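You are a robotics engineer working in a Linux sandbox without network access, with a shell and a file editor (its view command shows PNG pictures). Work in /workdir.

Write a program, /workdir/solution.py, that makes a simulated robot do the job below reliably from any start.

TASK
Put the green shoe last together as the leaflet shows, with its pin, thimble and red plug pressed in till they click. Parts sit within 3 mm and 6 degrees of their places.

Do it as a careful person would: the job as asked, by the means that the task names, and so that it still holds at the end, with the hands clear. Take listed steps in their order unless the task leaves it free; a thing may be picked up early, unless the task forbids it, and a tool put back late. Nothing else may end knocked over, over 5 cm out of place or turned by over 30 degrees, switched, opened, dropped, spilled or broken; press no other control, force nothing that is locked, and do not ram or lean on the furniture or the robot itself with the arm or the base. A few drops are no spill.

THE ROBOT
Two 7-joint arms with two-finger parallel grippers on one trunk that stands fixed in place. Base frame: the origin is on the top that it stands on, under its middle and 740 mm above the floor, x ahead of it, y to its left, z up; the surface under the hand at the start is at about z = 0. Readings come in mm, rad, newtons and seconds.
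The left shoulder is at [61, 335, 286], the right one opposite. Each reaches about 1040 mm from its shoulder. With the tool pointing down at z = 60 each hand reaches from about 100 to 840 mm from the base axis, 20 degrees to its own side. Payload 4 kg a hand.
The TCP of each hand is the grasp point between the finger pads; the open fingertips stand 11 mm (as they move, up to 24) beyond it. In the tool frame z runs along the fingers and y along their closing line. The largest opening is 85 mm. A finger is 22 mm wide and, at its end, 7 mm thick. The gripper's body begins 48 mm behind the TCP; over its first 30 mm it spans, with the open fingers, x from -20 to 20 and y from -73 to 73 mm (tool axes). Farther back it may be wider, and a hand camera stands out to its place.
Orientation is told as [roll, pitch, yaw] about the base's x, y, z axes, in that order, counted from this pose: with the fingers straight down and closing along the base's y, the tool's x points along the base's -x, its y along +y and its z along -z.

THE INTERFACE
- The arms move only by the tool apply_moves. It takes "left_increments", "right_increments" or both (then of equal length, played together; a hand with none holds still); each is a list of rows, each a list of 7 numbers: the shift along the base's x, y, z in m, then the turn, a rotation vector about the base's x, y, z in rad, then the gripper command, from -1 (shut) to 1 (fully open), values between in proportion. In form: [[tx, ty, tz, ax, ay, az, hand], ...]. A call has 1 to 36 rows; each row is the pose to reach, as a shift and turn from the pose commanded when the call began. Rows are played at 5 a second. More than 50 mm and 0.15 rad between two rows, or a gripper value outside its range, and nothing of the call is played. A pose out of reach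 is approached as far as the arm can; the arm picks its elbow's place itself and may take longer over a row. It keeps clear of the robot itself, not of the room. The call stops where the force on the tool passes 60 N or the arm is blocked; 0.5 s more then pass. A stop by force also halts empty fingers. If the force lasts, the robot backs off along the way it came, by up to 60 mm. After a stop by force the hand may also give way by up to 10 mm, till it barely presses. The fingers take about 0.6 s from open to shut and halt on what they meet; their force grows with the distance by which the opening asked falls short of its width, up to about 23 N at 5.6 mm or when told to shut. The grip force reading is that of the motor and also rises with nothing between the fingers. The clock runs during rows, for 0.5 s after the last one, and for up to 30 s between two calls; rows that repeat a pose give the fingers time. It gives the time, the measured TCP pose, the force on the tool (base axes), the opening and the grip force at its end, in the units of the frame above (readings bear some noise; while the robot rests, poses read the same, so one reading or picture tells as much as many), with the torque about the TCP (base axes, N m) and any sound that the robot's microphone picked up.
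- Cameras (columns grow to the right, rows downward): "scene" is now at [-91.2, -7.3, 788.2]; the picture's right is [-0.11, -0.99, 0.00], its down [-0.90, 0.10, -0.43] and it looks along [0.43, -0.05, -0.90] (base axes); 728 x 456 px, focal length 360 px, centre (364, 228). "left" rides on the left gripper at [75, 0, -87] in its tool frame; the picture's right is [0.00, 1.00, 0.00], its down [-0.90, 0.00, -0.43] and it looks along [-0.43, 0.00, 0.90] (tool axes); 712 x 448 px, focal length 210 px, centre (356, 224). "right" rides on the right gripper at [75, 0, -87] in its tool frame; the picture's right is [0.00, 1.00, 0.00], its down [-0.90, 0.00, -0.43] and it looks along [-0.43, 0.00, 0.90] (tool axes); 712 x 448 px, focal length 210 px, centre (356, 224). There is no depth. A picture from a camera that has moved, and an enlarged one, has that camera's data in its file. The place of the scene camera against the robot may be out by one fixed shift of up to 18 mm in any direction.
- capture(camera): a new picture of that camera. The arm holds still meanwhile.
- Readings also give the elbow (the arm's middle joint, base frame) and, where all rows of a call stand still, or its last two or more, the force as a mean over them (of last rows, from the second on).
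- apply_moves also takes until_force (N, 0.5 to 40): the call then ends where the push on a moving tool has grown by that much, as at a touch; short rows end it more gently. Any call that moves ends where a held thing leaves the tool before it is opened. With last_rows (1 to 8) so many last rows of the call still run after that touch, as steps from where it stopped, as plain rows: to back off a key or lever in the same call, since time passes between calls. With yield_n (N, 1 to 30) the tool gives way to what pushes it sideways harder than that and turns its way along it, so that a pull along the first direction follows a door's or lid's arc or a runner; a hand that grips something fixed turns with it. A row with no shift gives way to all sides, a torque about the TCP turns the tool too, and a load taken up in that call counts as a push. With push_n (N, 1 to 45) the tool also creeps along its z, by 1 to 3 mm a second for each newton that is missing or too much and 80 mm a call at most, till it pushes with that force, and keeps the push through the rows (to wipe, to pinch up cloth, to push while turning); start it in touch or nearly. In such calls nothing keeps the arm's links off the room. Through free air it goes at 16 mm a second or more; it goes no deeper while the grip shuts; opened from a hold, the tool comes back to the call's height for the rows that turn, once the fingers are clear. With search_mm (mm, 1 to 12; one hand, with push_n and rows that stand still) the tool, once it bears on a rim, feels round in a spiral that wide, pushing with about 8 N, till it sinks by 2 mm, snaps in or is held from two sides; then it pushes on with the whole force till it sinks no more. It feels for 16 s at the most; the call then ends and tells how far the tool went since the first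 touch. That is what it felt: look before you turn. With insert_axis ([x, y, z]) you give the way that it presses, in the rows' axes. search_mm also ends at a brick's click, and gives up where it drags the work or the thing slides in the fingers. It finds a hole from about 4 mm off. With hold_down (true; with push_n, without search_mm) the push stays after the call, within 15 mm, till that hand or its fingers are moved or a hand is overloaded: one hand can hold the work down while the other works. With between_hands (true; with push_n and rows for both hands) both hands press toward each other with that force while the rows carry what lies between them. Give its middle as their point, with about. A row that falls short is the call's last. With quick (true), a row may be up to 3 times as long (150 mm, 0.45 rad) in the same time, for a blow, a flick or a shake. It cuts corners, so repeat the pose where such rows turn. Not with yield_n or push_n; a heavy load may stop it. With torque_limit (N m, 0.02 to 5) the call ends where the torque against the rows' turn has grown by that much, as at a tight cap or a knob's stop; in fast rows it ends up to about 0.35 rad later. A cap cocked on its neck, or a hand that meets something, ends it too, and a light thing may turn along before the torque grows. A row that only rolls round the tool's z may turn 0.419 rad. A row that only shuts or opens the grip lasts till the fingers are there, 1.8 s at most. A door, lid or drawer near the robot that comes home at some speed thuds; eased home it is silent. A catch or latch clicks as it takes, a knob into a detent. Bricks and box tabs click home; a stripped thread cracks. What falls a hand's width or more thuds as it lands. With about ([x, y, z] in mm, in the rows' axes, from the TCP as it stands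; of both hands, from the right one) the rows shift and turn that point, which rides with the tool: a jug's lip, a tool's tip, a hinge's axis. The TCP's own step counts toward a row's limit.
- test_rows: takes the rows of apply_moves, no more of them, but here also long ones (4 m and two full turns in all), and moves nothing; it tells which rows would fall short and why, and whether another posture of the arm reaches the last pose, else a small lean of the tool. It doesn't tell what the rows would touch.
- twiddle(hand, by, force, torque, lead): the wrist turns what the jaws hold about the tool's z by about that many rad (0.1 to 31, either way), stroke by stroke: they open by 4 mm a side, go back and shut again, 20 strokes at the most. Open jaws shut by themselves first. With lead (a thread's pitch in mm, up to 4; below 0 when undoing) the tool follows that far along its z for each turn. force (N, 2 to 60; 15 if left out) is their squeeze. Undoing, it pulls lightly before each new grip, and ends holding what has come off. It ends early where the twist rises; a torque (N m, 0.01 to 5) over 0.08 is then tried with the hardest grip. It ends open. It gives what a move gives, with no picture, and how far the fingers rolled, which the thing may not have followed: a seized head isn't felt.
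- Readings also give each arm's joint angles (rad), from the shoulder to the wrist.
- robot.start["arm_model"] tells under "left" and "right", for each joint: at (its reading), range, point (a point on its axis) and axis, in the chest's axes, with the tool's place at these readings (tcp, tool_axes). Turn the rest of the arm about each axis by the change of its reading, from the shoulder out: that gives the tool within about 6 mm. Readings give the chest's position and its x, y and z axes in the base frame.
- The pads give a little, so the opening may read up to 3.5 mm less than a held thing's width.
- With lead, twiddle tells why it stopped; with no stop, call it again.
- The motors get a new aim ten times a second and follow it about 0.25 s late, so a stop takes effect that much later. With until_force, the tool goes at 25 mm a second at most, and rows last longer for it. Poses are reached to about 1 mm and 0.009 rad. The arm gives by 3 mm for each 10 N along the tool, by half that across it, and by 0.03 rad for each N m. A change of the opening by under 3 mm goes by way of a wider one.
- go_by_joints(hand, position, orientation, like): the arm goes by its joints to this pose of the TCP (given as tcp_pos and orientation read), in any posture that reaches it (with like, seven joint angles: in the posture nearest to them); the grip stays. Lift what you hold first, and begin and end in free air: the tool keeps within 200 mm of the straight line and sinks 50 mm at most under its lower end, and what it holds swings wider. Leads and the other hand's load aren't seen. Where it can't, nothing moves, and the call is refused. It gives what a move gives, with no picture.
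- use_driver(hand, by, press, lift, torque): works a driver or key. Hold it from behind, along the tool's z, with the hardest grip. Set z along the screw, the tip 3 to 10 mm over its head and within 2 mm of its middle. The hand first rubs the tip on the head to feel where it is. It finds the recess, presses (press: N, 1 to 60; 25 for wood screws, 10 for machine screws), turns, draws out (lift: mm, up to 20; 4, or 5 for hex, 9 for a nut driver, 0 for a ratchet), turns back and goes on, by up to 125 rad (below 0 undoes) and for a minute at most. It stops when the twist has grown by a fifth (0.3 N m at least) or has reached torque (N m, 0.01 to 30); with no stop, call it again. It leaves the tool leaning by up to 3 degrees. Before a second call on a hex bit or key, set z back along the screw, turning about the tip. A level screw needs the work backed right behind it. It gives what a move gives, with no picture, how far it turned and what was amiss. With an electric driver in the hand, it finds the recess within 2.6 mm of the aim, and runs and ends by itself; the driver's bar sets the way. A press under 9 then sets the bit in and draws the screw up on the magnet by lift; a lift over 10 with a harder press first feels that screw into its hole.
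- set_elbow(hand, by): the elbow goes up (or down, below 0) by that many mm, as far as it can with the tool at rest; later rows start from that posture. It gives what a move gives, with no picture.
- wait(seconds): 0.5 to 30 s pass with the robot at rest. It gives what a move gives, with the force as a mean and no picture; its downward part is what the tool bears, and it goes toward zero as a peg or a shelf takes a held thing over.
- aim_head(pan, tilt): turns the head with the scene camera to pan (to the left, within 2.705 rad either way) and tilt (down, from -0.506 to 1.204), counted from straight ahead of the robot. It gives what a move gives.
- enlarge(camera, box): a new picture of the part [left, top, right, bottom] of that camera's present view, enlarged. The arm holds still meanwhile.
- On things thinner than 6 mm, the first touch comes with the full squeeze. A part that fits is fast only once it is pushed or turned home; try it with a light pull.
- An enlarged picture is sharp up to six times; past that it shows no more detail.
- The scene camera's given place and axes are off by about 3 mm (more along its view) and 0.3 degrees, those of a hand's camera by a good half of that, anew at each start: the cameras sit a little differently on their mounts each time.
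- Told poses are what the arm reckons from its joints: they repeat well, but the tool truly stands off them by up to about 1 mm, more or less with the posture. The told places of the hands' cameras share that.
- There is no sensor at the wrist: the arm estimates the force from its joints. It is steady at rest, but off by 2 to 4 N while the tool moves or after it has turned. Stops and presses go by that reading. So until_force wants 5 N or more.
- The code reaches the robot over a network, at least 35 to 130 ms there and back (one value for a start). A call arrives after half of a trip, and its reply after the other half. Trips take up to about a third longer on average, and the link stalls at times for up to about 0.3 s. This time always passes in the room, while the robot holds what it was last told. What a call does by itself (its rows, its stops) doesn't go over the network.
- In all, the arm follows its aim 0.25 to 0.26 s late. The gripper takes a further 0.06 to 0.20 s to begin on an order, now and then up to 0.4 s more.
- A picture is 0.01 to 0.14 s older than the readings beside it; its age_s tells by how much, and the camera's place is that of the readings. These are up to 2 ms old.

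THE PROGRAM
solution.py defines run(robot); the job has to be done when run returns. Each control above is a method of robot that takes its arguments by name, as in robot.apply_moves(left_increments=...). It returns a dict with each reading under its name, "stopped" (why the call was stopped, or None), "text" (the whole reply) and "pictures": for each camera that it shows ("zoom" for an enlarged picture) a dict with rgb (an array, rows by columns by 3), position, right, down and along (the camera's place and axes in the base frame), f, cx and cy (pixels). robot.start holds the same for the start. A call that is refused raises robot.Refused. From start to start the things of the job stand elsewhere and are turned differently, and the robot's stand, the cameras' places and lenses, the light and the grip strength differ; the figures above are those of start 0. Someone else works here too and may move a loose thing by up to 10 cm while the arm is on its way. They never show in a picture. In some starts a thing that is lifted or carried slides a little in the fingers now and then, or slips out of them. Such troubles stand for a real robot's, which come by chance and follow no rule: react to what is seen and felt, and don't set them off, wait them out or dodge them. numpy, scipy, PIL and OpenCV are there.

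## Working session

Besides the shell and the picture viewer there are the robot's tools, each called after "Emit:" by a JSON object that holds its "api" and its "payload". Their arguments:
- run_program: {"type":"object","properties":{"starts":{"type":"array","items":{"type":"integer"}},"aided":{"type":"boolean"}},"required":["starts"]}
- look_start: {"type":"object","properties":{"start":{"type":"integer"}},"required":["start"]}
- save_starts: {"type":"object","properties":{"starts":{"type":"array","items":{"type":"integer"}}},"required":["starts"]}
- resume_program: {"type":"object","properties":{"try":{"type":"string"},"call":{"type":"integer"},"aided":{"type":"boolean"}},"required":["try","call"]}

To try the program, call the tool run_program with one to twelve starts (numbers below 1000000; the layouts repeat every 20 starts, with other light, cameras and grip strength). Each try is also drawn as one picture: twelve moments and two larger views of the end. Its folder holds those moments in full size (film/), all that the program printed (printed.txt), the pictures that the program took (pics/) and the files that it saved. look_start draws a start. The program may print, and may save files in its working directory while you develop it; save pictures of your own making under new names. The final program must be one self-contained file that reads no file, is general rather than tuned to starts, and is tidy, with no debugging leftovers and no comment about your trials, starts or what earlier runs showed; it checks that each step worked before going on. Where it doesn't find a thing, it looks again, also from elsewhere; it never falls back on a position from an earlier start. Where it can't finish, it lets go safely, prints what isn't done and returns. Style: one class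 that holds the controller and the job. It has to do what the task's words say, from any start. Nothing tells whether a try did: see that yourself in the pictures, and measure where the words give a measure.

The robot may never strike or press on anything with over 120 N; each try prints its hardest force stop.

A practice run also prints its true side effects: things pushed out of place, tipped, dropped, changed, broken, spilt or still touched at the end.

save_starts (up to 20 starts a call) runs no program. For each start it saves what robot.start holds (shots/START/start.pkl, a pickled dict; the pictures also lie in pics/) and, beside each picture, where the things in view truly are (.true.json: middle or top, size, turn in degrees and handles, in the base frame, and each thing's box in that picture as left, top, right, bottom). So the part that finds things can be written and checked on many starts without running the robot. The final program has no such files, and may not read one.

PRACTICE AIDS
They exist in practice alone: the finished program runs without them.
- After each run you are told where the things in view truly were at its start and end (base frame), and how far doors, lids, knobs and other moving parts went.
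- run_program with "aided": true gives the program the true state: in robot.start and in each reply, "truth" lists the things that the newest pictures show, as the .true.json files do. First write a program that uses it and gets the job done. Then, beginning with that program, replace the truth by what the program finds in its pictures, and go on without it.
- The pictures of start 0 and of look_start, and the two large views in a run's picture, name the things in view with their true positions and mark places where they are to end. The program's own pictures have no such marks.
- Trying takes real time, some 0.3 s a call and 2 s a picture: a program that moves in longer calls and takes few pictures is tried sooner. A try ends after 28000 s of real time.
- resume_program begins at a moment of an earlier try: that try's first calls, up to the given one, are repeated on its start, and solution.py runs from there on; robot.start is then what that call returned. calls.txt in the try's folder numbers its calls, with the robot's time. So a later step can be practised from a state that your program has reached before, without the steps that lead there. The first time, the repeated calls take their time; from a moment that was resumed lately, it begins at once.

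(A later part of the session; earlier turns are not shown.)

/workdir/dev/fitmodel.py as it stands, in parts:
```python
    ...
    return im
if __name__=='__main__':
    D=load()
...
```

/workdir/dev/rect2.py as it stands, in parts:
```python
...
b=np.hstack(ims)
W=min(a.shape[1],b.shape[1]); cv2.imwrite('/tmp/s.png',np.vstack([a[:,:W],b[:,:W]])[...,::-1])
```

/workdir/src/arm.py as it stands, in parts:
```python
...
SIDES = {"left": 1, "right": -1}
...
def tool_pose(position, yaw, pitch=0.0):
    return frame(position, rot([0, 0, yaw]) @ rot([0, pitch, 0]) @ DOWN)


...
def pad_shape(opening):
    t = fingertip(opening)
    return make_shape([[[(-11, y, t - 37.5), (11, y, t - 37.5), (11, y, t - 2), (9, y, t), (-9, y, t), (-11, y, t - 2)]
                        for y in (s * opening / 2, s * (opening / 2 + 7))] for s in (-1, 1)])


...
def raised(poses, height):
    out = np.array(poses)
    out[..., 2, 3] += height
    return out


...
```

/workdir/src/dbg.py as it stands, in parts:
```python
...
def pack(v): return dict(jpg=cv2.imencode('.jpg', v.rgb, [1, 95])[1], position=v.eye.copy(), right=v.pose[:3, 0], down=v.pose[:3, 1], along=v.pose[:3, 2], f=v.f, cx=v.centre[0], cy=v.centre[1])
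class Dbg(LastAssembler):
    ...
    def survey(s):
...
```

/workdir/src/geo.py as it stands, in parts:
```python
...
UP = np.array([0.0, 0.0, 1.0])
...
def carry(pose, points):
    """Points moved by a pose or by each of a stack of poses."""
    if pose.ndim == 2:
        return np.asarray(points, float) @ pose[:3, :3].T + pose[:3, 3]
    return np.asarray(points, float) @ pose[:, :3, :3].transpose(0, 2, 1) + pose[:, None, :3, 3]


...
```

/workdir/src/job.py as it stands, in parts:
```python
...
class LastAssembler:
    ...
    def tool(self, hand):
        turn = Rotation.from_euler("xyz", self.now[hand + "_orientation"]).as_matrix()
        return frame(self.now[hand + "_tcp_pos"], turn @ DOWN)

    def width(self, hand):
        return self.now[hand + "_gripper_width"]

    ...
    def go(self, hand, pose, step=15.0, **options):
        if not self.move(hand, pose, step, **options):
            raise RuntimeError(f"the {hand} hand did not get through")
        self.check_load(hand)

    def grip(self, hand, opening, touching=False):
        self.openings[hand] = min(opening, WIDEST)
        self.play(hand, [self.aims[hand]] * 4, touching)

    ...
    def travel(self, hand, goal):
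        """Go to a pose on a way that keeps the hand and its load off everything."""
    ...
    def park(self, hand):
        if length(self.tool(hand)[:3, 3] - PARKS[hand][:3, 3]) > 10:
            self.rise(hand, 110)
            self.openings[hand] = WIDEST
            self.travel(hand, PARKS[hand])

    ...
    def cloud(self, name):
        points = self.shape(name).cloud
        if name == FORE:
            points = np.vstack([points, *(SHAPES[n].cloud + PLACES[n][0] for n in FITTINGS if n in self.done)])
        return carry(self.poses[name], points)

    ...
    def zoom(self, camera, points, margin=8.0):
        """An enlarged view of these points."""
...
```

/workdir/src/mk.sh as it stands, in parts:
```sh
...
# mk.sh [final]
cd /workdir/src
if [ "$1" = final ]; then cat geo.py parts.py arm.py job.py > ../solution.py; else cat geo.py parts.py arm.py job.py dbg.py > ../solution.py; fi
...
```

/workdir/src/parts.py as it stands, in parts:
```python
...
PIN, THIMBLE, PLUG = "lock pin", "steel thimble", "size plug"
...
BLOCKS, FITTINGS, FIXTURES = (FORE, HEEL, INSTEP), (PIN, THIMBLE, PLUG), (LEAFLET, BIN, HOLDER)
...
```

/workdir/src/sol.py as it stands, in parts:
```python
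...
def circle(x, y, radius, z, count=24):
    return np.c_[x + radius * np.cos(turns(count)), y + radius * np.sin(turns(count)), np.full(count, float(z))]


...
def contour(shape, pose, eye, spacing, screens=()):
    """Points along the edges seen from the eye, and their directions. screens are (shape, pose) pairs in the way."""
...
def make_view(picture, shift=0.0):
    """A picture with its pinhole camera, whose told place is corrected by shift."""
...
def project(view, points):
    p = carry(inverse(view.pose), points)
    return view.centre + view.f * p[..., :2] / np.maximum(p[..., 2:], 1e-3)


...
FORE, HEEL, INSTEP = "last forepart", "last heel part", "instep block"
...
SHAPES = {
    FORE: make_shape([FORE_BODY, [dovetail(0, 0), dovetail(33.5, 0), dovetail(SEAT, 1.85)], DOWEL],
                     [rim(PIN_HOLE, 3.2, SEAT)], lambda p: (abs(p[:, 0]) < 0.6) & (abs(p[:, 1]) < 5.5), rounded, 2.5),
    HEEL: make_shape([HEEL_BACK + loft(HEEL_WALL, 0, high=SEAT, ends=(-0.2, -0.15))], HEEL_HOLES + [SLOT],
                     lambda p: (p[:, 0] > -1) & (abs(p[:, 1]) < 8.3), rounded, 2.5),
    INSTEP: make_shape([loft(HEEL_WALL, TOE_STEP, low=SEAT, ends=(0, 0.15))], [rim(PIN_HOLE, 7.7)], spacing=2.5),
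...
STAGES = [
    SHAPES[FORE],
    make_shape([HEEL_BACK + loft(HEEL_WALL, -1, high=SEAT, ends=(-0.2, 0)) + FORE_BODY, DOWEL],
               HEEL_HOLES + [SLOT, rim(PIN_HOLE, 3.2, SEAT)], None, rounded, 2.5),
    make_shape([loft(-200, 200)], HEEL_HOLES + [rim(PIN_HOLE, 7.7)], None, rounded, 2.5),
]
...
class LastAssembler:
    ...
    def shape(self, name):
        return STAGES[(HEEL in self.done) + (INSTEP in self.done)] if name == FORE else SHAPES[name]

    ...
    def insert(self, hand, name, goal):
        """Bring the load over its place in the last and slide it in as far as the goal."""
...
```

Emit:
{"api": "run_program", "payload": {"starts": [15], "aided": true}}

```text
start 15: the program ran to its end; ended at 358 s after 300 calls; force stops 0; side effects: none; picture: runs/010_start15/film.png
truly, at the start (base frame, mm): last forepart middle [291.0, -70.0, 23.0], turned -138.0 degrees; last heel part middle [376.0, 112.0, 39.0], turned -35.0 degrees; instep block middle [237.0, 247.0, 21.0], turned -25.0 degrees; lock pin middle [433.0, -138.0, 17.0], turned -152.0 degrees; steel thimble middle [461.0, -233.0, 16.0], turned -160.0 degrees; size plug middle [281.0, -226.0, 7.0], turned 82.0 degrees; fittings holder middle [376.0, -320.0, 8.0], turned -90.0 degrees; leaflet middle [623.0, -80.0, 133.0], turned -90.0 degrees; parts bin middle [601.0, -525.0, 63.0], turned -94.0 degrees
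truly, at the end (base frame, mm): last forepart middle [316.0, -71.0, 23.0], turned -62.0 degrees; last heel part middle [264.0, 20.0, 39.0], turned -62.0 degrees; instep block middle [292.0, -34.0, 57.0], turned -62.0 degrees; lock pin middle [297.0, -48.0, 41.0], turned -145.0 degrees; steel thimble middle [255.0, 43.0, 64.0], turned -125.0 degrees; size plug middle [269.0, 18.0, 74.0], turned 149.0 degrees; fittings holder middle [376.0, -320.0, 8.0], turned -90.0 degrees; parts bin middle [601.0, -525.0, 63.0], turned -94.0 degrees
, 6, -1.25] F [-0.8, -2.6, 11.9]
  [225] press right ['steel thimble', 8, -1.35] F [-1.6, -3.3, 16.4]
  [226] press right ['steel thimble', 10, -1.45] F [-2.0, -3.9, 18.3]
  [227] press right ['steel thimble', 12, -1.45] F [-2.7, -5.4, 21.6]
[233] t=268.1 GRASP size plug right [ 281. -226.   33.] tilt -15.0 twist [-0.03] cpu 0.4
  [235/78] measure size plug 0.93 moved [ 0.2  0.7 -0.2] [-0.   0.   1.3] z -0.2
  [237/79] measure size plug 0.97 moved [-0.6  0.1 -0.2] [-0.   0.   0.1] z -0.5
the size plug is not between the fingers
[243] t=282.7 GRASP size plug left [ 308. -162.   32.] tilt 0.0 twist [-0.88] cpu 0.8
  [246/80] measure size plug 0.94 moved [ 3.6 -0.   0. ] [ 0.  -0.  -1.5] z 0.0
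  [248/81] measure size plug 0.96 moved [-0.3  0.3  0.2] [ 0.  -0.   0.2] z 0.2
  [253/82] load size plug 0.55 moved [ 0.9 -0.3  0. ] [-0.1  0.  -0. ] z 25.2
the size plug cannot be made out in the fingers
[259] t=307.4 GRASP size plug left [ 311. -163.   32.] tilt 0.0 twist [-0.9] cpu 0.8
  [262/83] measure size plug 0.94 moved [ 3.  -0.1 -0. ] [ 0.  -0.  -1.7] z -0.0
  [264/84] measure size plug 0.97 moved [-0.1  0.5  0.3] [ 0.  -0.   0.3] z 0.3
  [269/85] load size plug 0.78 moved [ 2.2 -0.6 -0.4] [-3.8 -4.2 -0.3] z 25.2
  [272/86] load size plug 1.00 moved [-0.  -0.8  0. ] [-1.6  4.8  0.8] z 99.9
  [273/87] measure last fore 0.80 moved [1.7 2.2 0.4] [ 0.  -0.   0.2] z 0.8
  [274/88] measure last fore 0.84 moved [-0.2 -0.2  0.2] [ 0.  -0.  -0.3] z 1.0
  [277/89] load size plug 1.00 moved [-0.1  0.2  0.1] [-0.1 -0.   0. ] z 82.2
  [279/90] load size plug 1.00 moved [0.1 0.2 0.1] [0.1 0.1 0. ] z 74.8
  [279] slide left [True, 0.23, 1.0] F [0.2, 2.0, 3.0]
  [281/91] load size plug 1.00 moved [ 0. -0.  0.] [0.1 0.1 0. ] z 74.9
  [281] slide left [True, 0.08, 1.04] F [-0.3, 0.1, 2.9]
  [286] press left ['size plug', -4, 4.77] F [0.2, -0.7, 0.0]
  [287] press left ['size plug', -2, 4.37] F [0.1, 1.2, 2.7]
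  [288] press left ['size plug', 0, 2.77] F [0.1, 1.4, 6.7]
  [289] press left ['size plug', 2, 2.17] F [0.0, 1.8, 8.1]
  [290] press left ['size plug', 4, -0.53] F [-1.3, 1.3, 7.6]
   >> 291 apply_moves ['heard: snap']
  [291] press left ['size plug', 6, -2.23] F [-0.5, 1.7, 7.6]
  [292] press left ['size plug', 8, -2.53] F [-1.6, 2.4, 11.0]
  [293] press left ['size plug', 10, -2.83] F [-2.5, 3.0, 15.8]
  [294] press left ['size plug', 12, -2.93] F [-3.4, 4.1, 20.8]
DONE ['last forepart', 'last heel part', 'instep block', 'lock pin', 'steel thimble', 'size plug'] 358.3
```

```bash
cd /workdir; head -n 128 runs/010_start15/printed.txt | sed 's/  */ /g' | cut -c1-110; cat > src/sh.py <<'EOF'
import sys; sys.path.insert(0,'/workdir/src')
from sol import *
def unpack(p):
    d=dict(p); d['rgb']=cv2.imdecode(p['jpg'],1); return make_view(d)
def overlay(v,S,T,screens=(),col=(255,0,255),img=None):
    img=v.rgb.copy() if img is None else img
    p,_=contour(S,T,v.eye,S.radius/45,screens)
    for u in project(v,p): cv2.circle(img,tuple(int(x) for x in (u-.5)*8),10,col,-1,cv2.LINE_AA,3)
    return img
def sheet(imgs,cols=4,w=440,out='/tmp/s.png'):
    H,W=imgs[0].shape[:2]; h=int(w*H/W); S=np.zeros(((len(imgs)+cols-1)//cols*h,cols*w,3),np.uint8)
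    for k,i in enumerate(imgs): S[k//cols*h:k//cols*h+h,k%cols*w:k%cols*w+w]=cv2.resize(i,(w,h),interpolation=cv2.INTER_AREA)
    cv2.imwrite(out,S[...,::-1])
def lab(i,t): i=np.ascontiguousarray(i).copy(); cv2.putText(i,str(t),(5,25),0,0.8,(255,255,0),2); return i
def load(run):
    import glob; return pickle.load(open(glob.glob(f'/workdir/runs/{int(run):03d}_*/log.pkl')[0],'rb'))
def shp(l): return STAGES[min(2,max(0,l['stage']-1))] if l['name']==FORE else SHAPES[l['name']]
if __name__=='__main__':
    L=load(sys.argv[1]); a=sys.argv[2]
    idx=eval(a) if a[0] in '[r' else [k for k,l in enumerate(L) if l['tag'].startswith(a)]
    ims=[]
    for k in idx:
        l=L[k]; v=unpack(l['pic'])
        ims.append(lab(overlay(v,shp(l),l['T']) if 'T0' in l and len(sys.argv)<6 else v.rgb,f"{k} {l['tag']}"))
    sheet(ims,int(sys.argv[3]) if len(sys.argv)>3 else 4,int(sys.argv[4]) if len(sys.argv)>4 else 440)
EOF
```

```text
[12] t=15.3 GRASP last forepart left [293. -69. 20.] tilt 0.0 twist [-1.36] cpu 3.1
 [16/5] measure last fore 0.87 moved [ 2.8 -1.4 0.7] [ 0. -0. 0.6] z 0.7
 [18/6] measure last fore 0.87 moved [-0.3 0.3 0.1] [-0. 0. -0.] z 0.8
 [23/7] load last fore 0.88 moved [ 2. -2.6 -0.1] [-0.6 -0.5 -0.9] z 24.7
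 set down at [290. -30. 0.] r[ 0. 0. -60.]
 [25/8] load last fore 0.93 moved [-0.5 -0.6 0.1] [-0.2 0.3 0. ] z 24.8
 [30/9] measure last fore 0.96 moved [ 0.7 -0.4 -0.2] [ 0. 0. -0.1] z 0.8
[34] t=56.3 GRASP last heel part left [368. 120. 44.] tilt 0.0 twist [-0.04] cpu 0.1
 [36/10] measure last heel 0.98 moved [1.1 2.5 0.9] [ 0. -0. -0.2] z 0.9
 [38/11] measure last heel 0.95 moved [-0. 0.1 0.1] [ 0. -0. -0.1] z 1.0
 [43/12] load last heel 0.95 moved [1. 2.1 0.2] [ 0.1 -0.2 0.2] z 25.9
 [46/13] load last heel 0.93 moved [ 0.4 -0. -0.1] [ 0.1 -0. 0.1] z 63.1
 [47/14] measure last fore 0.89 moved [ 0.5 0.2 -0. ] [0. 0. 0.] z 0.8
 [48/15] measure last fore 0.85 moved [-0. -0.1 0.1] [ 0. 0. -0.] z 0.9
 [51/16] load last heel 0.93 moved [-0.3 0.1 0. ] [ 0. -0. -0.1] z 40.0
 [54/17] load last heel 0.92 moved [-0.4 1. -0. ] [-4.1 -2.4 0.2] z 37.2
 [54] slide left [True, 5.45, 5.32] F [-0.4, 2.7, -1.2]
 [56/18] load last heel 0.93 moved [-0.1 -0.1 0.1] [-0.1 -0.2 0. ] z 39.2
 [59/19] load last heel 0.93 moved [ 0.4 -0. -0.1] [0.1 0.1 0.1] z 31.7
 [59] slide left [True, 0.61, -0.15] F [-1.2, -1.9, -0.2]
 [61/20] load last heel 0.95 moved [-0.4 -0.2 -0. ] [-0. -0.1 -0.1] z 1.3
 [61] slide left [True, 0.59, 1.92] F [-0.8, -0.2, 0.1]
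[68] t=93.8 GRASP instep block left [228. 248. 26.] tilt -15.0 twist [0.01] cpu 0.1
 [70/22] measure instep bl 0.92 moved [0.3 2.8 1. ] [ 0. -0. -0.3] z -35.0
 [72/23] measure instep bl 0.91 moved [-0.1 0.1 0.5] [ 0. -0. 0.] z -34.5
 [77/24] load instep bl 0.87 moved [ 0.4 0.8 -0.2] [-0.3 -0.1 0.1] z -11.9
 [80/25] load instep bl 0.88 moved [ 0.4 0.3 -0.2] [-0.2 0.2 0.1] z 80.2
 [81/26] measure last fore 0.86 moved [ 0.8 -0.9 0.2] [-0. -0. -0.2] z 1.1
 [82/27] measure last fore 0.86 moved [-0.2 0.1 0. ] [ 0. -0. 0.1] z 1.1
 [86/28] load instep bl 0.81 moved [ 0.1 0.2 -0. ] [-0.1 0.2 0.1] z 13.4
 [88/29] load instep bl 0.78 moved [-0.1 -0.1 -0. ] [0. 0.1 0.1] z 4.6
 [88] slide left [True, 0.28, -0.42] F [-0.6, -0.3, -1.3]
 [90/30] load instep bl 0.73 moved [ 0.1 -0. -0. ] [ 0. -0. 0.] z 1.1
 [90] slide left [True, 0.12, 1.54] F [-0.5, 1.5, 3.6]
[97] t=128.0 GRASP lock pin right [ 433. -138. 51.] tilt 0.0 twist [0.] cpu 2.4
 [100/32] measure lock pin 0.85 moved [ 0.1 0.4 -0.2] [-0. 0. 0.6] z -0.2
 [102/33] measure lock pin 0.87 moved [-0.3 -0.2 -0.2] [-0. 0. 0.] z -0.4
 [107/34] load lock pin 0.91 moved [-0.3 0.1 -0.4] [-0.8 -0.6 -1.3] z 24.4
 [109/35] load lock pin 0.90 moved [ 0.2 0.2 -0.1] [-0. 0.2 0. ] z 81.5
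 [110/36] measure last fore 0.91 moved [-1.9 -1. -0.3] [-0. 0. -0.1] z 0.7
 [111/37] measure last fore 0.77 moved [ 0.7 -0.3 -0. ] [-0. 0. -0.3] z 0.7
 [114/38] load lock pin 0.98 moved [-1.2 -1.5 -1.5] [-2. 1.5 1.5] z 50.3
 [117/39] load lock pin 0.97 moved [-0.2 0.2 -0. ] [-0. -0. -0.] z 45.3
 [117] slide right [True, 0.29, 1.5] F [0.1, -0.7, 4.4]
 [119/40] load lock pin 0.95 moved [-0.7 -0.7 0.5] [-2.9 3.1 -1.1] z 45.4
 [119] slide right [True, 2.39, 7.58] F [-0.6, -1.1, 15.6]
 [121/41] load lock pin 0.98 moved [-0. -0. 0.] [ 0. -0. 0.] z 51.1
 [123/42] load lock pin 0.98 moved [ 0.4 -0.1 -0. ] [-0. 0.1 0. ] z 45.2
 [123] slide right [True, 0.43, 1.46] F [1.1, -0.1, 2.9]
 [125/43] load lock pin 0.94 moved [-0.6 -0.4 0.8] [-2.6 0.6 -1. ] z 45.4
 [125] slide right [True, 1.72, 7.67] F [1.0, -1.7, 15.1]
 [127/44] load lock pin 0.95 moved [0.3 0.8 0.4] [ 1.6 -0.6 -0.8] z 51.7
 [130/45] load lock pin 0.91 moved [-0.2 -0.2 0. ] [-0. -0. 0.] z 45.8
 [130] slide right [True, 0.29, 2.04] F [-0.1, -0.4, 5.6]
 [132/46] load lock pin 0.95 moved [-0.2 -0.2 0. ] [0.1 0.1 0. ] z 45.0
 [132] slide right [True, 0.28, 7.18] F [0.7, -1.6, 14.2]
 [134/47] load lock pin 0.92 moved [-0.2 -0.3 0.1] [ 0.3 0.1 -0. ] z 51.9
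 [137/48] load lock pin 0.95 moved [-0.1 0.3 -0.1] [-0. -0. 0.] z 45.0
 [137] slide right [True, 0.32, 1.26] F [0.3, -0.3, 2.8]
 [139/49] load lock pin 0.89 moved [ 0.1 -0.4 0. ] [0.1 0.1 0. ] z 44.1
 [139] slide right [True, 0.41, 6.37] F [1.0, 0.9, 13.7]
 [141/50] load lock pin 0.95 moved [-0.1 -0.3 0.1] [ 0.3 0.3 -0. ] z 52.2
 [143/51] load lock pin 0.94 moved [-0.1 0.3 -0. ] [-0.1 0. 0. ] z 44.2
 [143] slide right [True, 0.36, 0.38] F [0.5, 0.8, 2.0]
 [145/52] load lock pin 0.88 moved [ 0. -0.2 0. ] [-0. 0. -0.] z 43.4
 [145] slide right [True, 0.15, 5.59] F [0.0, 0.4, 13.6]
 [147/53] load lock pin 0.93 moved [-0.3 -0.4 0.1] [ 0.2 0.1 -0. ] z 51.7
 [150/54] load lock pin 0.93 moved [-0. 0.1 -0. ] [-0.1 0. 0. ] z 44.1
 [150] slide right [True, 0.17, 0.33] F [0.7, -1.5, 0.8]
 [152/55] load lock pin 0.90 moved [0.2 0.3 3.1] [-5.1 8.9 0.6] z 45.6
 [152] slide right [True, 5.12, 7.85] F [0.9, 1.4, 2.2]
 [154/56] load lock pin 0.94 moved [-0.5 -0. 0.1] [-0.1 -0.1 0. ] z 52.4
 [157/57] load lock pin 0.96 moved [-0.4 0. 0.1] [-0.1 -0.1 0. ] z 46.3
 [157] slide right [True, 0.42, 2.5] F [-0.3, 1.5, 5.4]
 [159/58] load lock pin 0.92 moved [0.1 0. 0. ] [-0.2 0.1 -0. ] z 51.4
 [161/59] load lock pin 0.93 moved [ 0.5 -0.2 0. ] [-0.1 0.2 -0. ] z 46.5
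 [161] slide right [True, 0.55, 2.68] F [1.3, -1.6, 7.4]
 [163/60] load lock pin 0.94 moved [-0.1 0.2 0. ] [-0.2 -0. 0. ] z 51.6
 [165/61] load lock pin 0.97 moved [-0.1 0.1 0. ] [-0.2 0. 0. ] z 46.7
 [165] slide right [True, 0.17, 2.89] F [0.0, 0.2, 6.5]
 [167/62] load lock pin 0.93 moved [ 0.1 -0.1 0.1] [-0.1 0.1 -0. ] z 51.8
 [169/63] load lock pin 0.93 moved [-0.1 -0.1 0.1] [-0.1 0. 0. ] z 46.6
 [169] slide right [True, 0.17, 2.87] F [-0.4, -2.5, 5.3]
 [171/64] load lock pin 0.95 moved [ 0.1 0.1 -0. ] [-0.2 0.1 0. ] z 51.8
 [173/65] load lock pin 0.89 moved [-0.2 0.1 0.1] [-0.1 -0. 0. ] z 44.2
 [173] slide right [True, 0.27, 0.42] F [-0.2, 2.0, 0.5]
 [175/66] load lock pin 0.96 moved [ 0.2 -0.1 0. ] [-0.1 0.1 0. ] z 38.4
 [175] slide right [True, 0.27, 0.66] F [-0.6, -1.4, 2.7]
 [180] press right ['lock pin', -4, 6.83] F [-1.8, -4.7, 8.7]
 >> 181 apply_moves ['heard: snap']
 [181] press right ['lock pin', -2, 4.93] F [-1.9, -4.5, 8.3]
 [182] press right ['lock pin', 0, 4.03] F [-1.4, -4.6, 11.3]
 [183] press right ['lock pin', 2, 3.83] F [-2.1, -5.6, 16.1]
 [184] press right ['lock pin', 4, 3.83] F [-2.7, -6.7, 20.8]
 [185] press right ['lock pin', 6, 3.73] F [-3.8, -7.7, 25.7]
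 [186] press right ['lock pin', 8, 3.73] F [-4.9, -8.7, 30.5]
 [187] press right ['lock pin', 10, 3.63] F [-5.4, -9.4, 35.2]
 [188] press right ['lock pin', 12, 3.53] F [-6.3, -10.1, 39.8]
[193] t=220.5 GRASP steel thimble right [ 461. -233. 50.] tilt 0.0 twist [0.1] cpu 0.9
 [195/68] measure steel thi 0.88 moved [-0.4 0.5 -0.5] [-0. 0. 0.9] z -0.5
 [197/69] measure steel thi 0.92 moved [-0.3 -0. -0.6] [-0. 0. -0.1] z -1.1
 [202/70] load steel thi 0.97 moved [-0.6 0.2 0.1] [-0.8 -0.4 0. ] z 24.1
 [205/71] load steel thi 0.94 moved [ 0.3 0.1 -0.1] [-0.1 -0.3 0. ] z 98.3
 [206/72] measure last fore 0.81 moved [-4.8 2.2 -0.3] [ 0. 0. -1.3] z 0.4
 [207/73] measure last fore 0.82 moved [-0.1 -0.1 0. ] [ 0. 0. -0.1] z 0.4
 [210/74] load steel thi 0.90 moved [ 0.3 -0.1 -0.1] [ 0.1 -0.1 0. ] z 80.8
 [212/75] load steel thi 0.94 moved [-0.4 0.4 -0. ] [ 0.2 -0.1 0. ] z 75.3
 [212] slide right [True, 0.59, 2.14] F [-0.7, -1.9, 4.8]
 [214/76] load steel thi 0.93 moved [ 0.1 -0.4 0. ] [ 0.3 -0. 0. ] z 55.3
 [214] slide right [True, 0.51, 0.17] F [-1.2, 0.9, 0.0]
 [219] press right ['steel thimble', -4, 3.85] F [0.1, 0.5, -0.2]
 [220] press right ['steel thimble', -2, 1.75] F [0.2, 0.0, -0.2]
 [221] press right ['steel thimble', 0, 0.15] F [0.4, 0.2, 1.4]
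 >> 222 apply_moves ['heard: snap']
 [222] press right ['steel thimble', 2, -1.05] F [0.3, -0.7, 2.9]
 [223] press right ['steel thimble', 4, -1.15] F [-0.3, -1.9, 7.2]
 [224] press right ['steel thimble', 6, -1.25] F [-0.8, -2.6, 11.9]
 [225] press right ['steel thimble', 8, -1.35] F [-1.6, -3.3, 16.4]
 [226] press right ['steel thimble', 10, -1.45] F [-2.0, -3.9, 18.3]
 [227] press right ['steel thimble', 12, -1.45] F [-2.7, -5.4, 21.6]
[233] t=268.1 GRASP size plug right [ 281. -226. 33.] tilt -15.0 twist [-0.03] cpu 0.4
 [235/78] measure size plug 0.93 moved [ 0.2 0.7 -0.2] [-0. 0. 1.3] z -0.2
 [237/79] measure size plug 0.97 moved [-0.6 0.1 -0.2] [-0. 0. 0.1] z -0.5
the size plug is not between the fingers
[243] t=282.7 GRASP size plug left [ 308. -162. 32.] tilt 0.0 twist [-0.88] cpu 0.8
 [246/80] measure size plug 0.94 moved [ 3.6 -0. 0. ] [ 0. -0. -1.5] z 0.0
 [248/81] measure size plug 0.96 moved [-0.3 0.3 0.2] [ 0. -0. 0.2] z 0.2
 [253/82] load size plug 0.55 moved [ 0.9 -0.3 0. ] [-0.1 0. -0. ] z 25.2
```

```bash
cd /workdir; python3 src/sh.py 10 "[33,34,37,39,66,67,69,70,73,77,82,92]" 3 580
```

```text
(no output)
```

View /tmp/s.png

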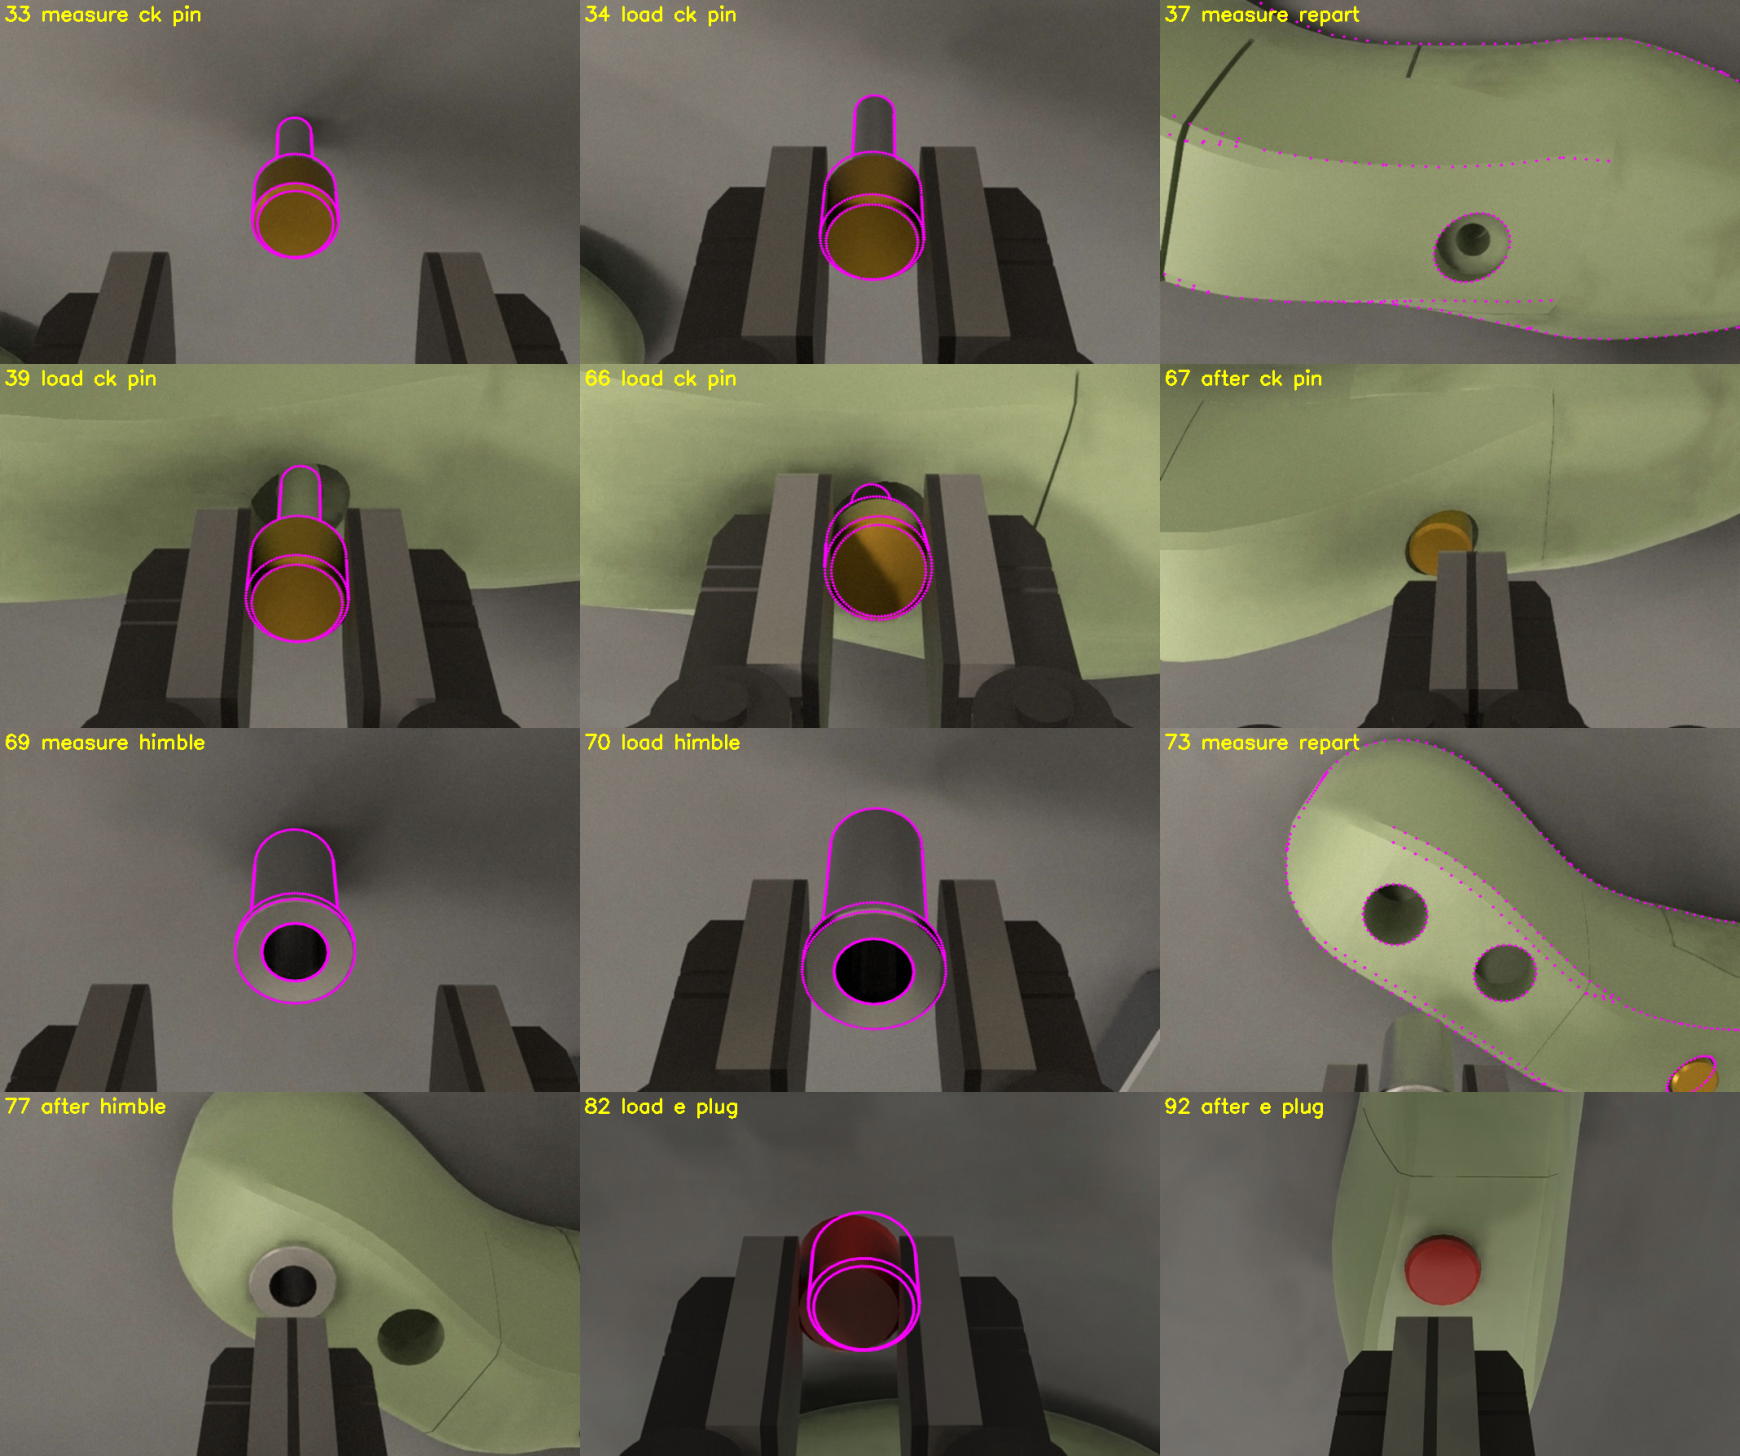

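```bash
cd /workdir/src; cat > x1.py <<'EOF'
def run(robot):
    s = Dbg(robot); s.survey()
    def keep(tag, h, v, **k): s.log.append(dict(tag=tag, pic=pack(v), tool=s.tool(h), w=s.width(h), hand=h, **k))
    try:
        for h in SIDES:
            keep('pads0', h, s.zoom(h, carry(s.tool(h), pad_shape(85).corners), 5))
            s.park(h)
            for w in (85, 50, 30, 0):
                s.grip(h, w); keep('pads', h, s.zoom(h, carry(s.tool(h), pad_shape(max(w, 1)).corners), 8))
            s.grip(h, 85)
        s.survey()
        if abs(s.poses[PIN][0, 3] - 433) < 3:
            h = 'right'
            for n in FITTINGS:
                p = s.poses[n][:3, 3]
                for yaw, pitch, up in ((3.1, 0, 50), (1.5, 0, 50), (3.1, -0.5, 50), (3.1, -0.8, 55)):
                    T = tool_pose(p + UP * up, yaw if n != THIMBLE else yaw - .0, pitch)
                    if n == PLUG: T = tool_pose(p + UP * (up - 15), yaw - 1.2, pitch)
                    try:
                        s.travel(h, raised(T, 60)); s.go(h, T); keep('side', h, s.zoom(h, s.cloud(n)), name=n, T=s.poses[n], T0=s.poses[n], stage=0); s.go(h, raised(T, 60))
                    except RuntimeError as e: print(e)
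    finally: pickle.dump(s.log, open('log.pkl', 'wb'))
EOF
cat geo.py parts.py arm.py job.py dbg.py x1.py > ../solution.py
```

```text
(no output)
```

Emit:
{"api": "run_program", "payload": {"starts": [15,20,21,22,23,24,25,26,27,28,29,30], "aided": true}}

```text
start 15: the program ran to its end; ended at 134 s after 89 calls; force stops 0; side effects: none; picture: runs/011_start15/film.png
truly, at the start (base frame, mm): last forepart middle [291.0, -70.0, 23.0], turned -138.0 degrees; last heel part middle [376.0, 112.0, 39.0], turned -35.0 degrees; instep block middle [237.0, 247.0, 21.0], turned -25.0 degrees; lock pin middle [433.0, -138.0, 17.0], turned -152.0 degrees; steel thimble middle [461.0, -233.0, 16.0], turned -160.0 degrees; size plug middle [281.0, -226.0, 7.0], turned 82.0 degrees; fittings holder middle [376.0, -320.0, 8.0], turned -90.0 degrees; leaflet middle [623.0, -80.0, 133.0], turned -90.0 degrees; parts bin middle [601.0, -525.0, 63.0], turned -94.0 degrees
truly, at the end (base frame, mm): last forepart middle [291.0, -70.0, 23.0], turned -138.0 degrees; last heel part middle [376.0, 112.0, 39.0], turned -35.0 degrees; instep block middle [237.0, 247.0, 21.0], turned -25.0 degrees; lock pin middle [433.0, -138.0, 17.0], turned -152.0 degrees; steel thimble middle [461.0, -233.0, 16.0], turned -160.0 degrees; size plug middle [281.0, -226.0, 7.0], turned 82.0 degrees; fittings holder middle [376.0, -320.0, 8.0], turned -90.0 degrees; leaflet middle [647.0, -80.0, 133.0], turned -88.0 degrees; parts bin middle [601.0, -525.0, 63.0], turned -94.0 degrees
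   >> 46 apply_moves ['the right forearm leant on something, up to 19 N']

start 20: the program ran to its end; ended at 36 s after 31 calls; force stops 0; side effects: none; picture: runs/011_start20/film.png
truly, at the start (base frame, mm): last forepart middle [231.0, -85.0, 23.0], turned 24.0 degrees; last heel part middle [269.0, 128.0, 39.0], turned 78.0 degrees; instep block middle [89.0, 152.0, 21.0], turned 9.0 degrees; lock pin middle [211.0, 10.0, 17.0], turned 41.0 degrees; steel thimble middle [347.0, -135.0, 16.0], turned -42.0 degrees; size plug middle [335.0, -262.0, 23.0], turned -79.0 degrees; leaflet middle [490.0, 94.0, 133.0], turned -89.0 degrees; parts bin middle [501.0, -425.0, 63.0], turned -94.0 degrees; fittings holder middle [326.0, -260.0, 8.0], turned -54.0 degrees
truly, at the end (base frame, mm): last forepart middle [231.0, -85.0, 23.0], turned 24.0 degrees; last heel part middle [269.0, 128.0, 39.0], turned 78.0 degrees; instep block middle [89.0, 152.0, 21.0], turned 9.0 degrees; lock pin middle [211.0, 10.0, 17.0], turned 41.0 degrees; steel thimble middle [347.0, -135.0, 16.0], turned -42.0 degrees; size plug middle [335.0, -262.0, 23.0], turned -79.0 degrees; parts bin middle [501.0, -425.0, 63.0], turned -94.0 degrees; fittings holder middle [326.0, -260.0, 8.0], turned -54.0 degrees; leaflet middle [490.0, 94.0, 133.0], turned -89.0 degrees

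start 21: the program ran to its end; ended at 33 s after 30 calls; force stops 0; side effects: none; picture: runs/011_start21/film.png
truly, at the start (base frame, mm): last forepart middle [265.0, -20.0, 23.0], turned 54.0 degrees; last heel part middle [446.0, 115.0, 39.0], turned 89.0 degrees; instep block middle [308.0, 247.0, 21.0], turned -56.0 degrees; lock pin middle [429.0, -39.0, 17.0], turned 148.0 degrees; steel thimble middle [263.0, -303.0, 16.0], turned 26.0 degrees; size plug middle [419.0, -348.0, 7.0], turned -76.0 degrees; leaflet middle [603.0, 5.0, 133.0], turned -90.0 degrees; fittings holder middle [376.0, -220.0, 8.0], turned -90.0 degrees; parts bin middle [601.0, -425.0, 63.0], turned -94.0 degrees
truly, at the end (base frame, mm): last forepart middle [265.0, -20.0, 23.0], turned 54.0 degrees; last heel part middle [446.0, 115.0, 39.0], turned 89.0 degrees; instep block middle [308.0, 247.0, 21.0], turned -56.0 degrees; lock pin middle [429.0, -39.0, 17.0], turned 148.0 degrees; steel thimble middle [263.0, -303.0, 16.0], turned 26.0 degrees; size plug middle [419.0, -348.0, 7.0], turned -76.0 degrees; fittings holder middle [376.0, -220.0, 8.0], turned -90.0 degrees; parts bin middle [601.0, -425.0, 63.0], turned -94.0 degrees

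start 22: the program ran to its end; ended at 35 s after 31 calls; force stops 0; side effects: none; picture: runs/011_start22/film.png
truly, at the start (base frame, mm): last forepart middle [176.0, -189.0, 23.0], turned 143.0 degrees; last heel part middle [180.0, -3.0, 39.0], turned 61.0 degrees; instep block middle [403.0, 193.0, 21.0], turned 112.0 degrees; lock pin middle [337.0, -200.0, 17.0], turned 35.0 degrees; steel thimble middle [310.0, -160.0, 16.0], turned 50.0 degrees; size plug middle [424.0, -311.0, 7.0], turned -179.0 degrees; fittings holder middle [326.0, -370.0, 8.0], turned -90.0 degrees; leaflet middle [562.0, -129.0, 133.0], turned -87.0 degrees
truly, at the end (base frame, mm): last forepart middle [176.0, -189.0, 23.0], turned 143.0 degrees; last heel part middle [180.0, -3.0, 39.0], turned 61.0 degrees; instep block middle [403.0, 193.0, 21.0], turned 112.0 degrees; lock pin middle [337.0, -200.0, 17.0], turned 35.0 degrees; steel thimble middle [310.0, -160.0, 16.0], turned 50.0 degrees; size plug middle [424.0, -311.0, 7.0], turned -179.0 degrees; fittings holder middle [326.0, -370.0, 8.0], turned -90.0 degrees; parts bin middle [551.0, -575.0, 63.0], turned -94.0 degrees; leaflet middle [562.0, -129.0, 133.0], turned -87.0 degrees

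start 23: the program ran to its end; ended at 37 s after 31 calls; force stops 0; side effects: none; picture: runs/011_start23/film.png
truly, at the start (base frame, mm): last forepart middle [233.0, -223.0, 23.0], turned -93.0 degrees; last heel part middle [263.0, 22.0, 39.0], turned -17.0 degrees; instep block middle [218.0, 252.0, 21.0], turned 157.0 degrees; lock pin middle [486.0, -267.0, 17.0], turned -1.0 degrees; steel thimble middle [379.0, -48.0, 16.0], turned -129.0 degrees; size plug middle [177.0, -372.0, 7.0], turned -166.0 degrees; leaflet middle [551.0, 2.0, 133.0], turned -90.0 degrees; fittings holder middle [326.0, -370.0, 8.0], turned -90.0 degrees
truly, at the end (base frame, mm): last forepart middle [233.0, -223.0, 23.0], turned -93.0 degrees; last heel part middle [263.0, 22.0, 39.0], turned -17.0 degrees; instep block middle [218.0, 252.0, 21.0], turned 157.0 degrees; lock pin middle [486.0, -267.0, 17.0], turned -1.0 degrees; steel thimble middle [379.0, -48.0, 16.0], turned -129.0 degrees; size plug middle [177.0, -372.0, 7.0], turned -166.0 degrees; fittings holder middle [326.0, -370.0, 8.0], turned -90.0 degrees; parts bin middle [551.0, -575.0, 63.0], turned -94.0 degrees

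start 24: the program ran to its end; ended at 35 s after 30 calls; force stops 0; side effects: none; picture: runs/011_start24/film.png
truly, at the start (base frame, mm): last forepart middle [210.0, -59.0, 23.0], turned -175.0 degrees; last heel part middle [71.0, 118.0, 39.0], turned 82.0 degrees; instep block middle [188.0, 139.0, 21.0], turned -57.0 degrees; lock pin middle [254.0, -164.0, 17.0], turned -35.0 degrees; steel thimble middle [5.0, -91.0, 16.0], turned -39.0 degrees; size plug middle [88.0, -142.0, 7.0], turned 38.0 degrees; leaflet middle [412.0, -1.0, 133.0], turned -88.0 degrees; parts bin middle [401.0, -475.0, 63.0], turned -94.0 degrees; fittings holder middle [176.0, -270.0, 8.0], turned -90.0 degrees
truly, at the end (base frame, mm): last forepart middle [210.0, -59.0, 23.0], turned -175.0 degrees; last heel part middle [71.0, 118.0, 39.0], turned 82.0 degrees; instep block middle [188.0, 139.0, 21.0], turned -57.0 degrees; lock pin middle [254.0, -164.0, 17.0], turned -35.0 degrees; steel thimble middle [5.0, -91.0, 16.0], turned -39.0 degrees; size plug middle [88.0, -142.0, 7.0], turned 38.0 degrees; parts bin middle [401.0, -475.0, 63.0], turned -94.0 degrees; fittings holder middle [176.0, -270.0, 8.0], turned -90.0 degrees

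start 25: the program ran to its end; ended at 35 s after 30 calls; force stops 0; side effects: none; picture: runs/011_start25/film.png
truly, at the start (base frame, mm): last forepart middle [249.0, -122.0, 23.0], turned 115.0 degrees; last heel part middle [188.0, 64.0, 39.0], turned -31.0 degrees; instep block middle [356.0, 228.0, 21.0], turned 78.0 degrees; steel thimble middle [178.0, -267.0, 16.0], turned 48.0 degrees; size plug middle [349.0, -104.0, 7.0], turned -58.0 degrees; leaflet middle [487.0, -50.0, 133.0], turned -87.0 degrees; parts bin middle [501.0, -525.0, 63.0], turned -94.0 degrees; fittings holder middle [276.0, -320.0, 8.0], turned -90.0 degrees
truly, at the end (base frame, mm): last forepart middle [249.0, -122.0, 23.0], turned 115.0 degrees; last heel part middle [188.0, 64.0, 39.0], turned -31.0 degrees; instep block middle [356.0, 228.0, 21.0], turned 78.0 degrees; lock pin middle [138.0, -395.0, 17.0], turned 98.0 degrees; steel thimble middle [178.0, -267.0, 16.0], turned 48.0 degrees; size plug middle [349.0, -104.0, 7.0], turned -58.0 degrees; fittings holder middle [276.0, -320.0, 8.0], turned -90.0 degrees; parts bin middle [501.0, -525.0, 63.0], turned -94.0 degrees

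start 26: the program ran to its end; ended at 35 s after 31 calls; force stops 0; side effects: none; picture: runs/011_start26/film.png
truly, at the start (base frame, mm): last forepart middle [325.0, -201.0, 23.0], turned -6.0 degrees; last heel part middle [207.0, 87.0, 39.0], turned -177.0 degrees; instep block middle [234.0, 203.0, 21.0], turned 84.0 degrees; lock pin middle [125.0, -182.0, 17.0], turned -46.0 degrees; steel thimble middle [236.0, 8.0, 16.0], turned -7.0 degrees; size plug middle [293.0, -14.0, 7.0], turned -135.0 degrees; leaflet middle [523.0, -80.0, 133.0], turned -90.0 degrees; fittings holder middle [276.0, -320.0, 8.0], turned -90.0 degrees; parts bin middle [501.0, -525.0, 63.0], turned -94.0 degrees
truly, at the end (base frame, mm): last forepart middle [325.0, -201.0, 23.0], turned -6.0 degrees; last heel part middle [207.0, 87.0, 39.0], turned -177.0 degrees; instep block middle [234.0, 203.0, 21.0], turned 84.0 degrees; lock pin middle [125.0, -182.0, 17.0], turned -46.0 degrees; steel thimble middle [236.0, 8.0, 16.0], turned -7.0 degrees; size plug middle [293.0, -14.0, 7.0], turned -135.0 degrees; fittings holder middle [276.0, -320.0, 8.0], turned -90.0 degrees; parts bin middle [501.0, -525.0, 63.0], turned -94.0 degrees; leaflet middle [523.0, -80.0, 133.0], turned -90.0 degrees

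start 27: the program ran to its end; ended at 33 s after 30 calls; force stops 0; side effects: none; picture: runs/011_start27/film.png
truly, at the start (base frame, mm): last forepart middle [71.0, 178.0, 23.0], turned 82.0 degrees; last heel part middle [201.0, 23.0, 39.0], turned 94.0 degrees; instep block middle [289.0, 367.0, 21.0], turned -96.0 degrees; lock pin middle [72.0, -145.0, 17.0], turned -109.0 degrees; steel thimble middle [40.0, 66.0, 16.0], turned 14.0 degrees; size plug middle [108.0, -57.0, 7.0], turned -87.0 degrees; leaflet middle [370.0, 66.0, 133.0], turned -92.0 degrees; fittings holder middle [176.0, -170.0, 8.0], turned -90.0 degrees
truly, at the end (base frame, mm): last forepart middle [71.0, 178.0, 23.0], turned 82.0 degrees; last heel part middle [201.0, 23.0, 39.0], turned 94.0 degrees; instep block middle [289.0, 367.0, 21.0], turned -96.0 degrees; lock pin middle [72.0, -145.0, 17.0], turned -109.0 degrees; steel thimble middle [40.0, 66.0, 16.0], turned 14.0 degrees; size plug middle [108.0, -57.0, 7.0], turned -87.0 degrees; parts bin middle [401.0, -375.0, 63.0], turned -94.0 degrees; fittings holder middle [176.0, -170.0, 8.0], turned -90.0 degrees; leaflet middle [370.0, 66.0, 133.0], turned -92.0 degrees

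start 28: the program ran to its end; ended at 35 s after 30 calls; force stops 0; side effects: none; picture: runs/011_start28/film.png
truly, at the start (base frame, mm): last forepart middle [327.0, 9.0, 23.0], turned -49.0 degrees; last heel part middle [166.0, 35.0, 39.0], turned 105.0 degrees; instep block middle [197.0, 320.0, 21.0], turned -104.0 degrees; lock pin middle [323.0, -148.0, 17.0], turned -82.0 degrees; steel thimble middle [505.0, -316.0, 16.0], turned 11.0 degrees; size plug middle [554.0, -160.0, 7.0], turned 23.0 degrees; leaflet middle [566.0, 87.0, 133.0], turned -98.0 degrees; fittings holder middle [376.0, -220.0, 8.0], turned -90.0 degrees; parts bin middle [601.0, -425.0, 63.0], turned -94.0 degrees
truly, at the end (base frame, mm): last forepart middle [327.0, 9.0, 23.0], turned -49.0 degrees; last heel part middle [166.0, 35.0, 39.0], turned 105.0 degrees; instep block middle [197.0, 320.0, 21.0], turned -104.0 degrees; lock pin middle [323.0, -148.0, 17.0], turned -82.0 degrees; steel thimble middle [505.0, -316.0, 16.0], turned 11.0 degrees; size plug middle [554.0, -160.0, 7.0], turned 23.0 degrees; fittings holder middle [376.0, -220.0, 8.0], turned -90.0 degrees; parts bin middle [601.0, -425.0, 63.0], turned -94.0 degrees

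start 29: the program ran to its end; ended at 34 s after 30 calls; force stops 0; side effects: none; picture: runs/011_start29/film.png
truly, at the start (base frame, mm): last forepart middle [144.0, -32.0, 23.0], turned -128.0 degrees; last heel part middle [193.0, 209.0, 39.0], turned 112.0 degrees; instep block middle [7.0, 172.0, 21.0], turned -63.0 degrees; lock pin middle [281.0, -169.0, 17.0], turned -74.0 degrees; steel thimble middle [74.0, -210.0, 16.0], turned -29.0 degrees; size plug middle [321.0, -160.0, 7.0], turned -34.0 degrees; leaflet middle [370.0, 85.0, 133.0], turned -93.0 degrees; parts bin middle [401.0, -425.0, 63.0], turned -94.0 degrees; fittings holder middle [176.0, -220.0, 8.0], turned -90.0 degrees
truly, at the end (base frame, mm): last forepart middle [144.0, -32.0, 23.0], turned -128.0 degrees; last heel part middle [193.0, 209.0, 39.0], turned 112.0 degrees; instep block middle [7.0, 172.0, 21.0], turned -63.0 degrees; lock pin middle [281.0, -169.0, 17.0], turned -74.0 degrees; steel thimble middle [74.0, -210.0, 16.0], turned -29.0 degrees; size plug middle [321.0, -160.0, 7.0], turned -34.0 degrees; parts bin middle [401.0, -425.0, 63.0], turned -94.0 degrees; fittings holder middle [176.0, -220.0, 8.0], turned -90.0 degrees; leaflet middle [370.0, 85.0, 133.0], turned -93.0 degrees

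start 30: the program ran to its end; ended at 35 s after 30 calls; force stops 0; side effects: none; picture: runs/011_start30/film.png
truly, at the start (base frame, mm): last forepart middle [398.0, 53.0, 23.0], turned 86.0 degrees; last heel part middle [410.0, 291.0, 39.0], turned 100.0 degrees; instep block middle [226.0, 210.0, 21.0], turned 132.0 degrees; lock pin middle [268.0, -182.0, 17.0], turned -19.0 degrees; steel thimble middle [264.0, -251.0, 16.0], turned 77.0 degrees; size plug middle [307.0, -61.0, 7.0], turned -77.0 degrees; leaflet middle [570.0, 84.0, 133.0], turned -89.0 degrees; fittings holder middle [264.0, -117.0, 8.0], turned -93.0 degrees; parts bin middle [551.0, -375.0, 63.0], turned -94.0 degrees
truly, at the end (base frame, mm): last forepart middle [398.0, 53.0, 23.0], turned 86.0 degrees; last heel part middle [410.0, 291.0, 39.0], turned 100.0 degrees; instep block middle [226.0, 210.0, 21.0], turned 132.0 degrees; lock pin middle [268.0, -182.0, 17.0], turned -19.0 degrees; steel thimble middle [264.0, -251.0, 16.0], turned 77.0 degrees; size plug middle [307.0, -61.0, 7.0], turned -77.0 degrees; parts bin middle [551.0, -375.0, 63.0], turned -94.0 degrees; fittings holder middle [264.0, -117.0, 8.0], turned -93.0 degrees
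```

```bash
cd /workdir/src; sed -i 's#glob.glob(f./workdir/runs/{int(run):03d}_\*/log.pkl.)\[0\]#glob.glob("/workdir/runs/"+(str(run) if "_" in str(run) else f"{int(run):03d}_*")+"/log.pkl")[0]#' sh.py; python3 - <<'EOF'
from sh import *
L=load('011_start15'); ims=[]
for k,l in enumerate(L):
    if l['tag']=='side' and abs(l['tool'][2,0])>0.3 or (l['tag']=='pads' and l['hand']=='left') : 
        ims.append(lab(unpack(l['pic']).rgb,f"{k} {l['tag']}"))
print(len(ims)); sheet(ims,4,440)
EOF
```

```text
10
```

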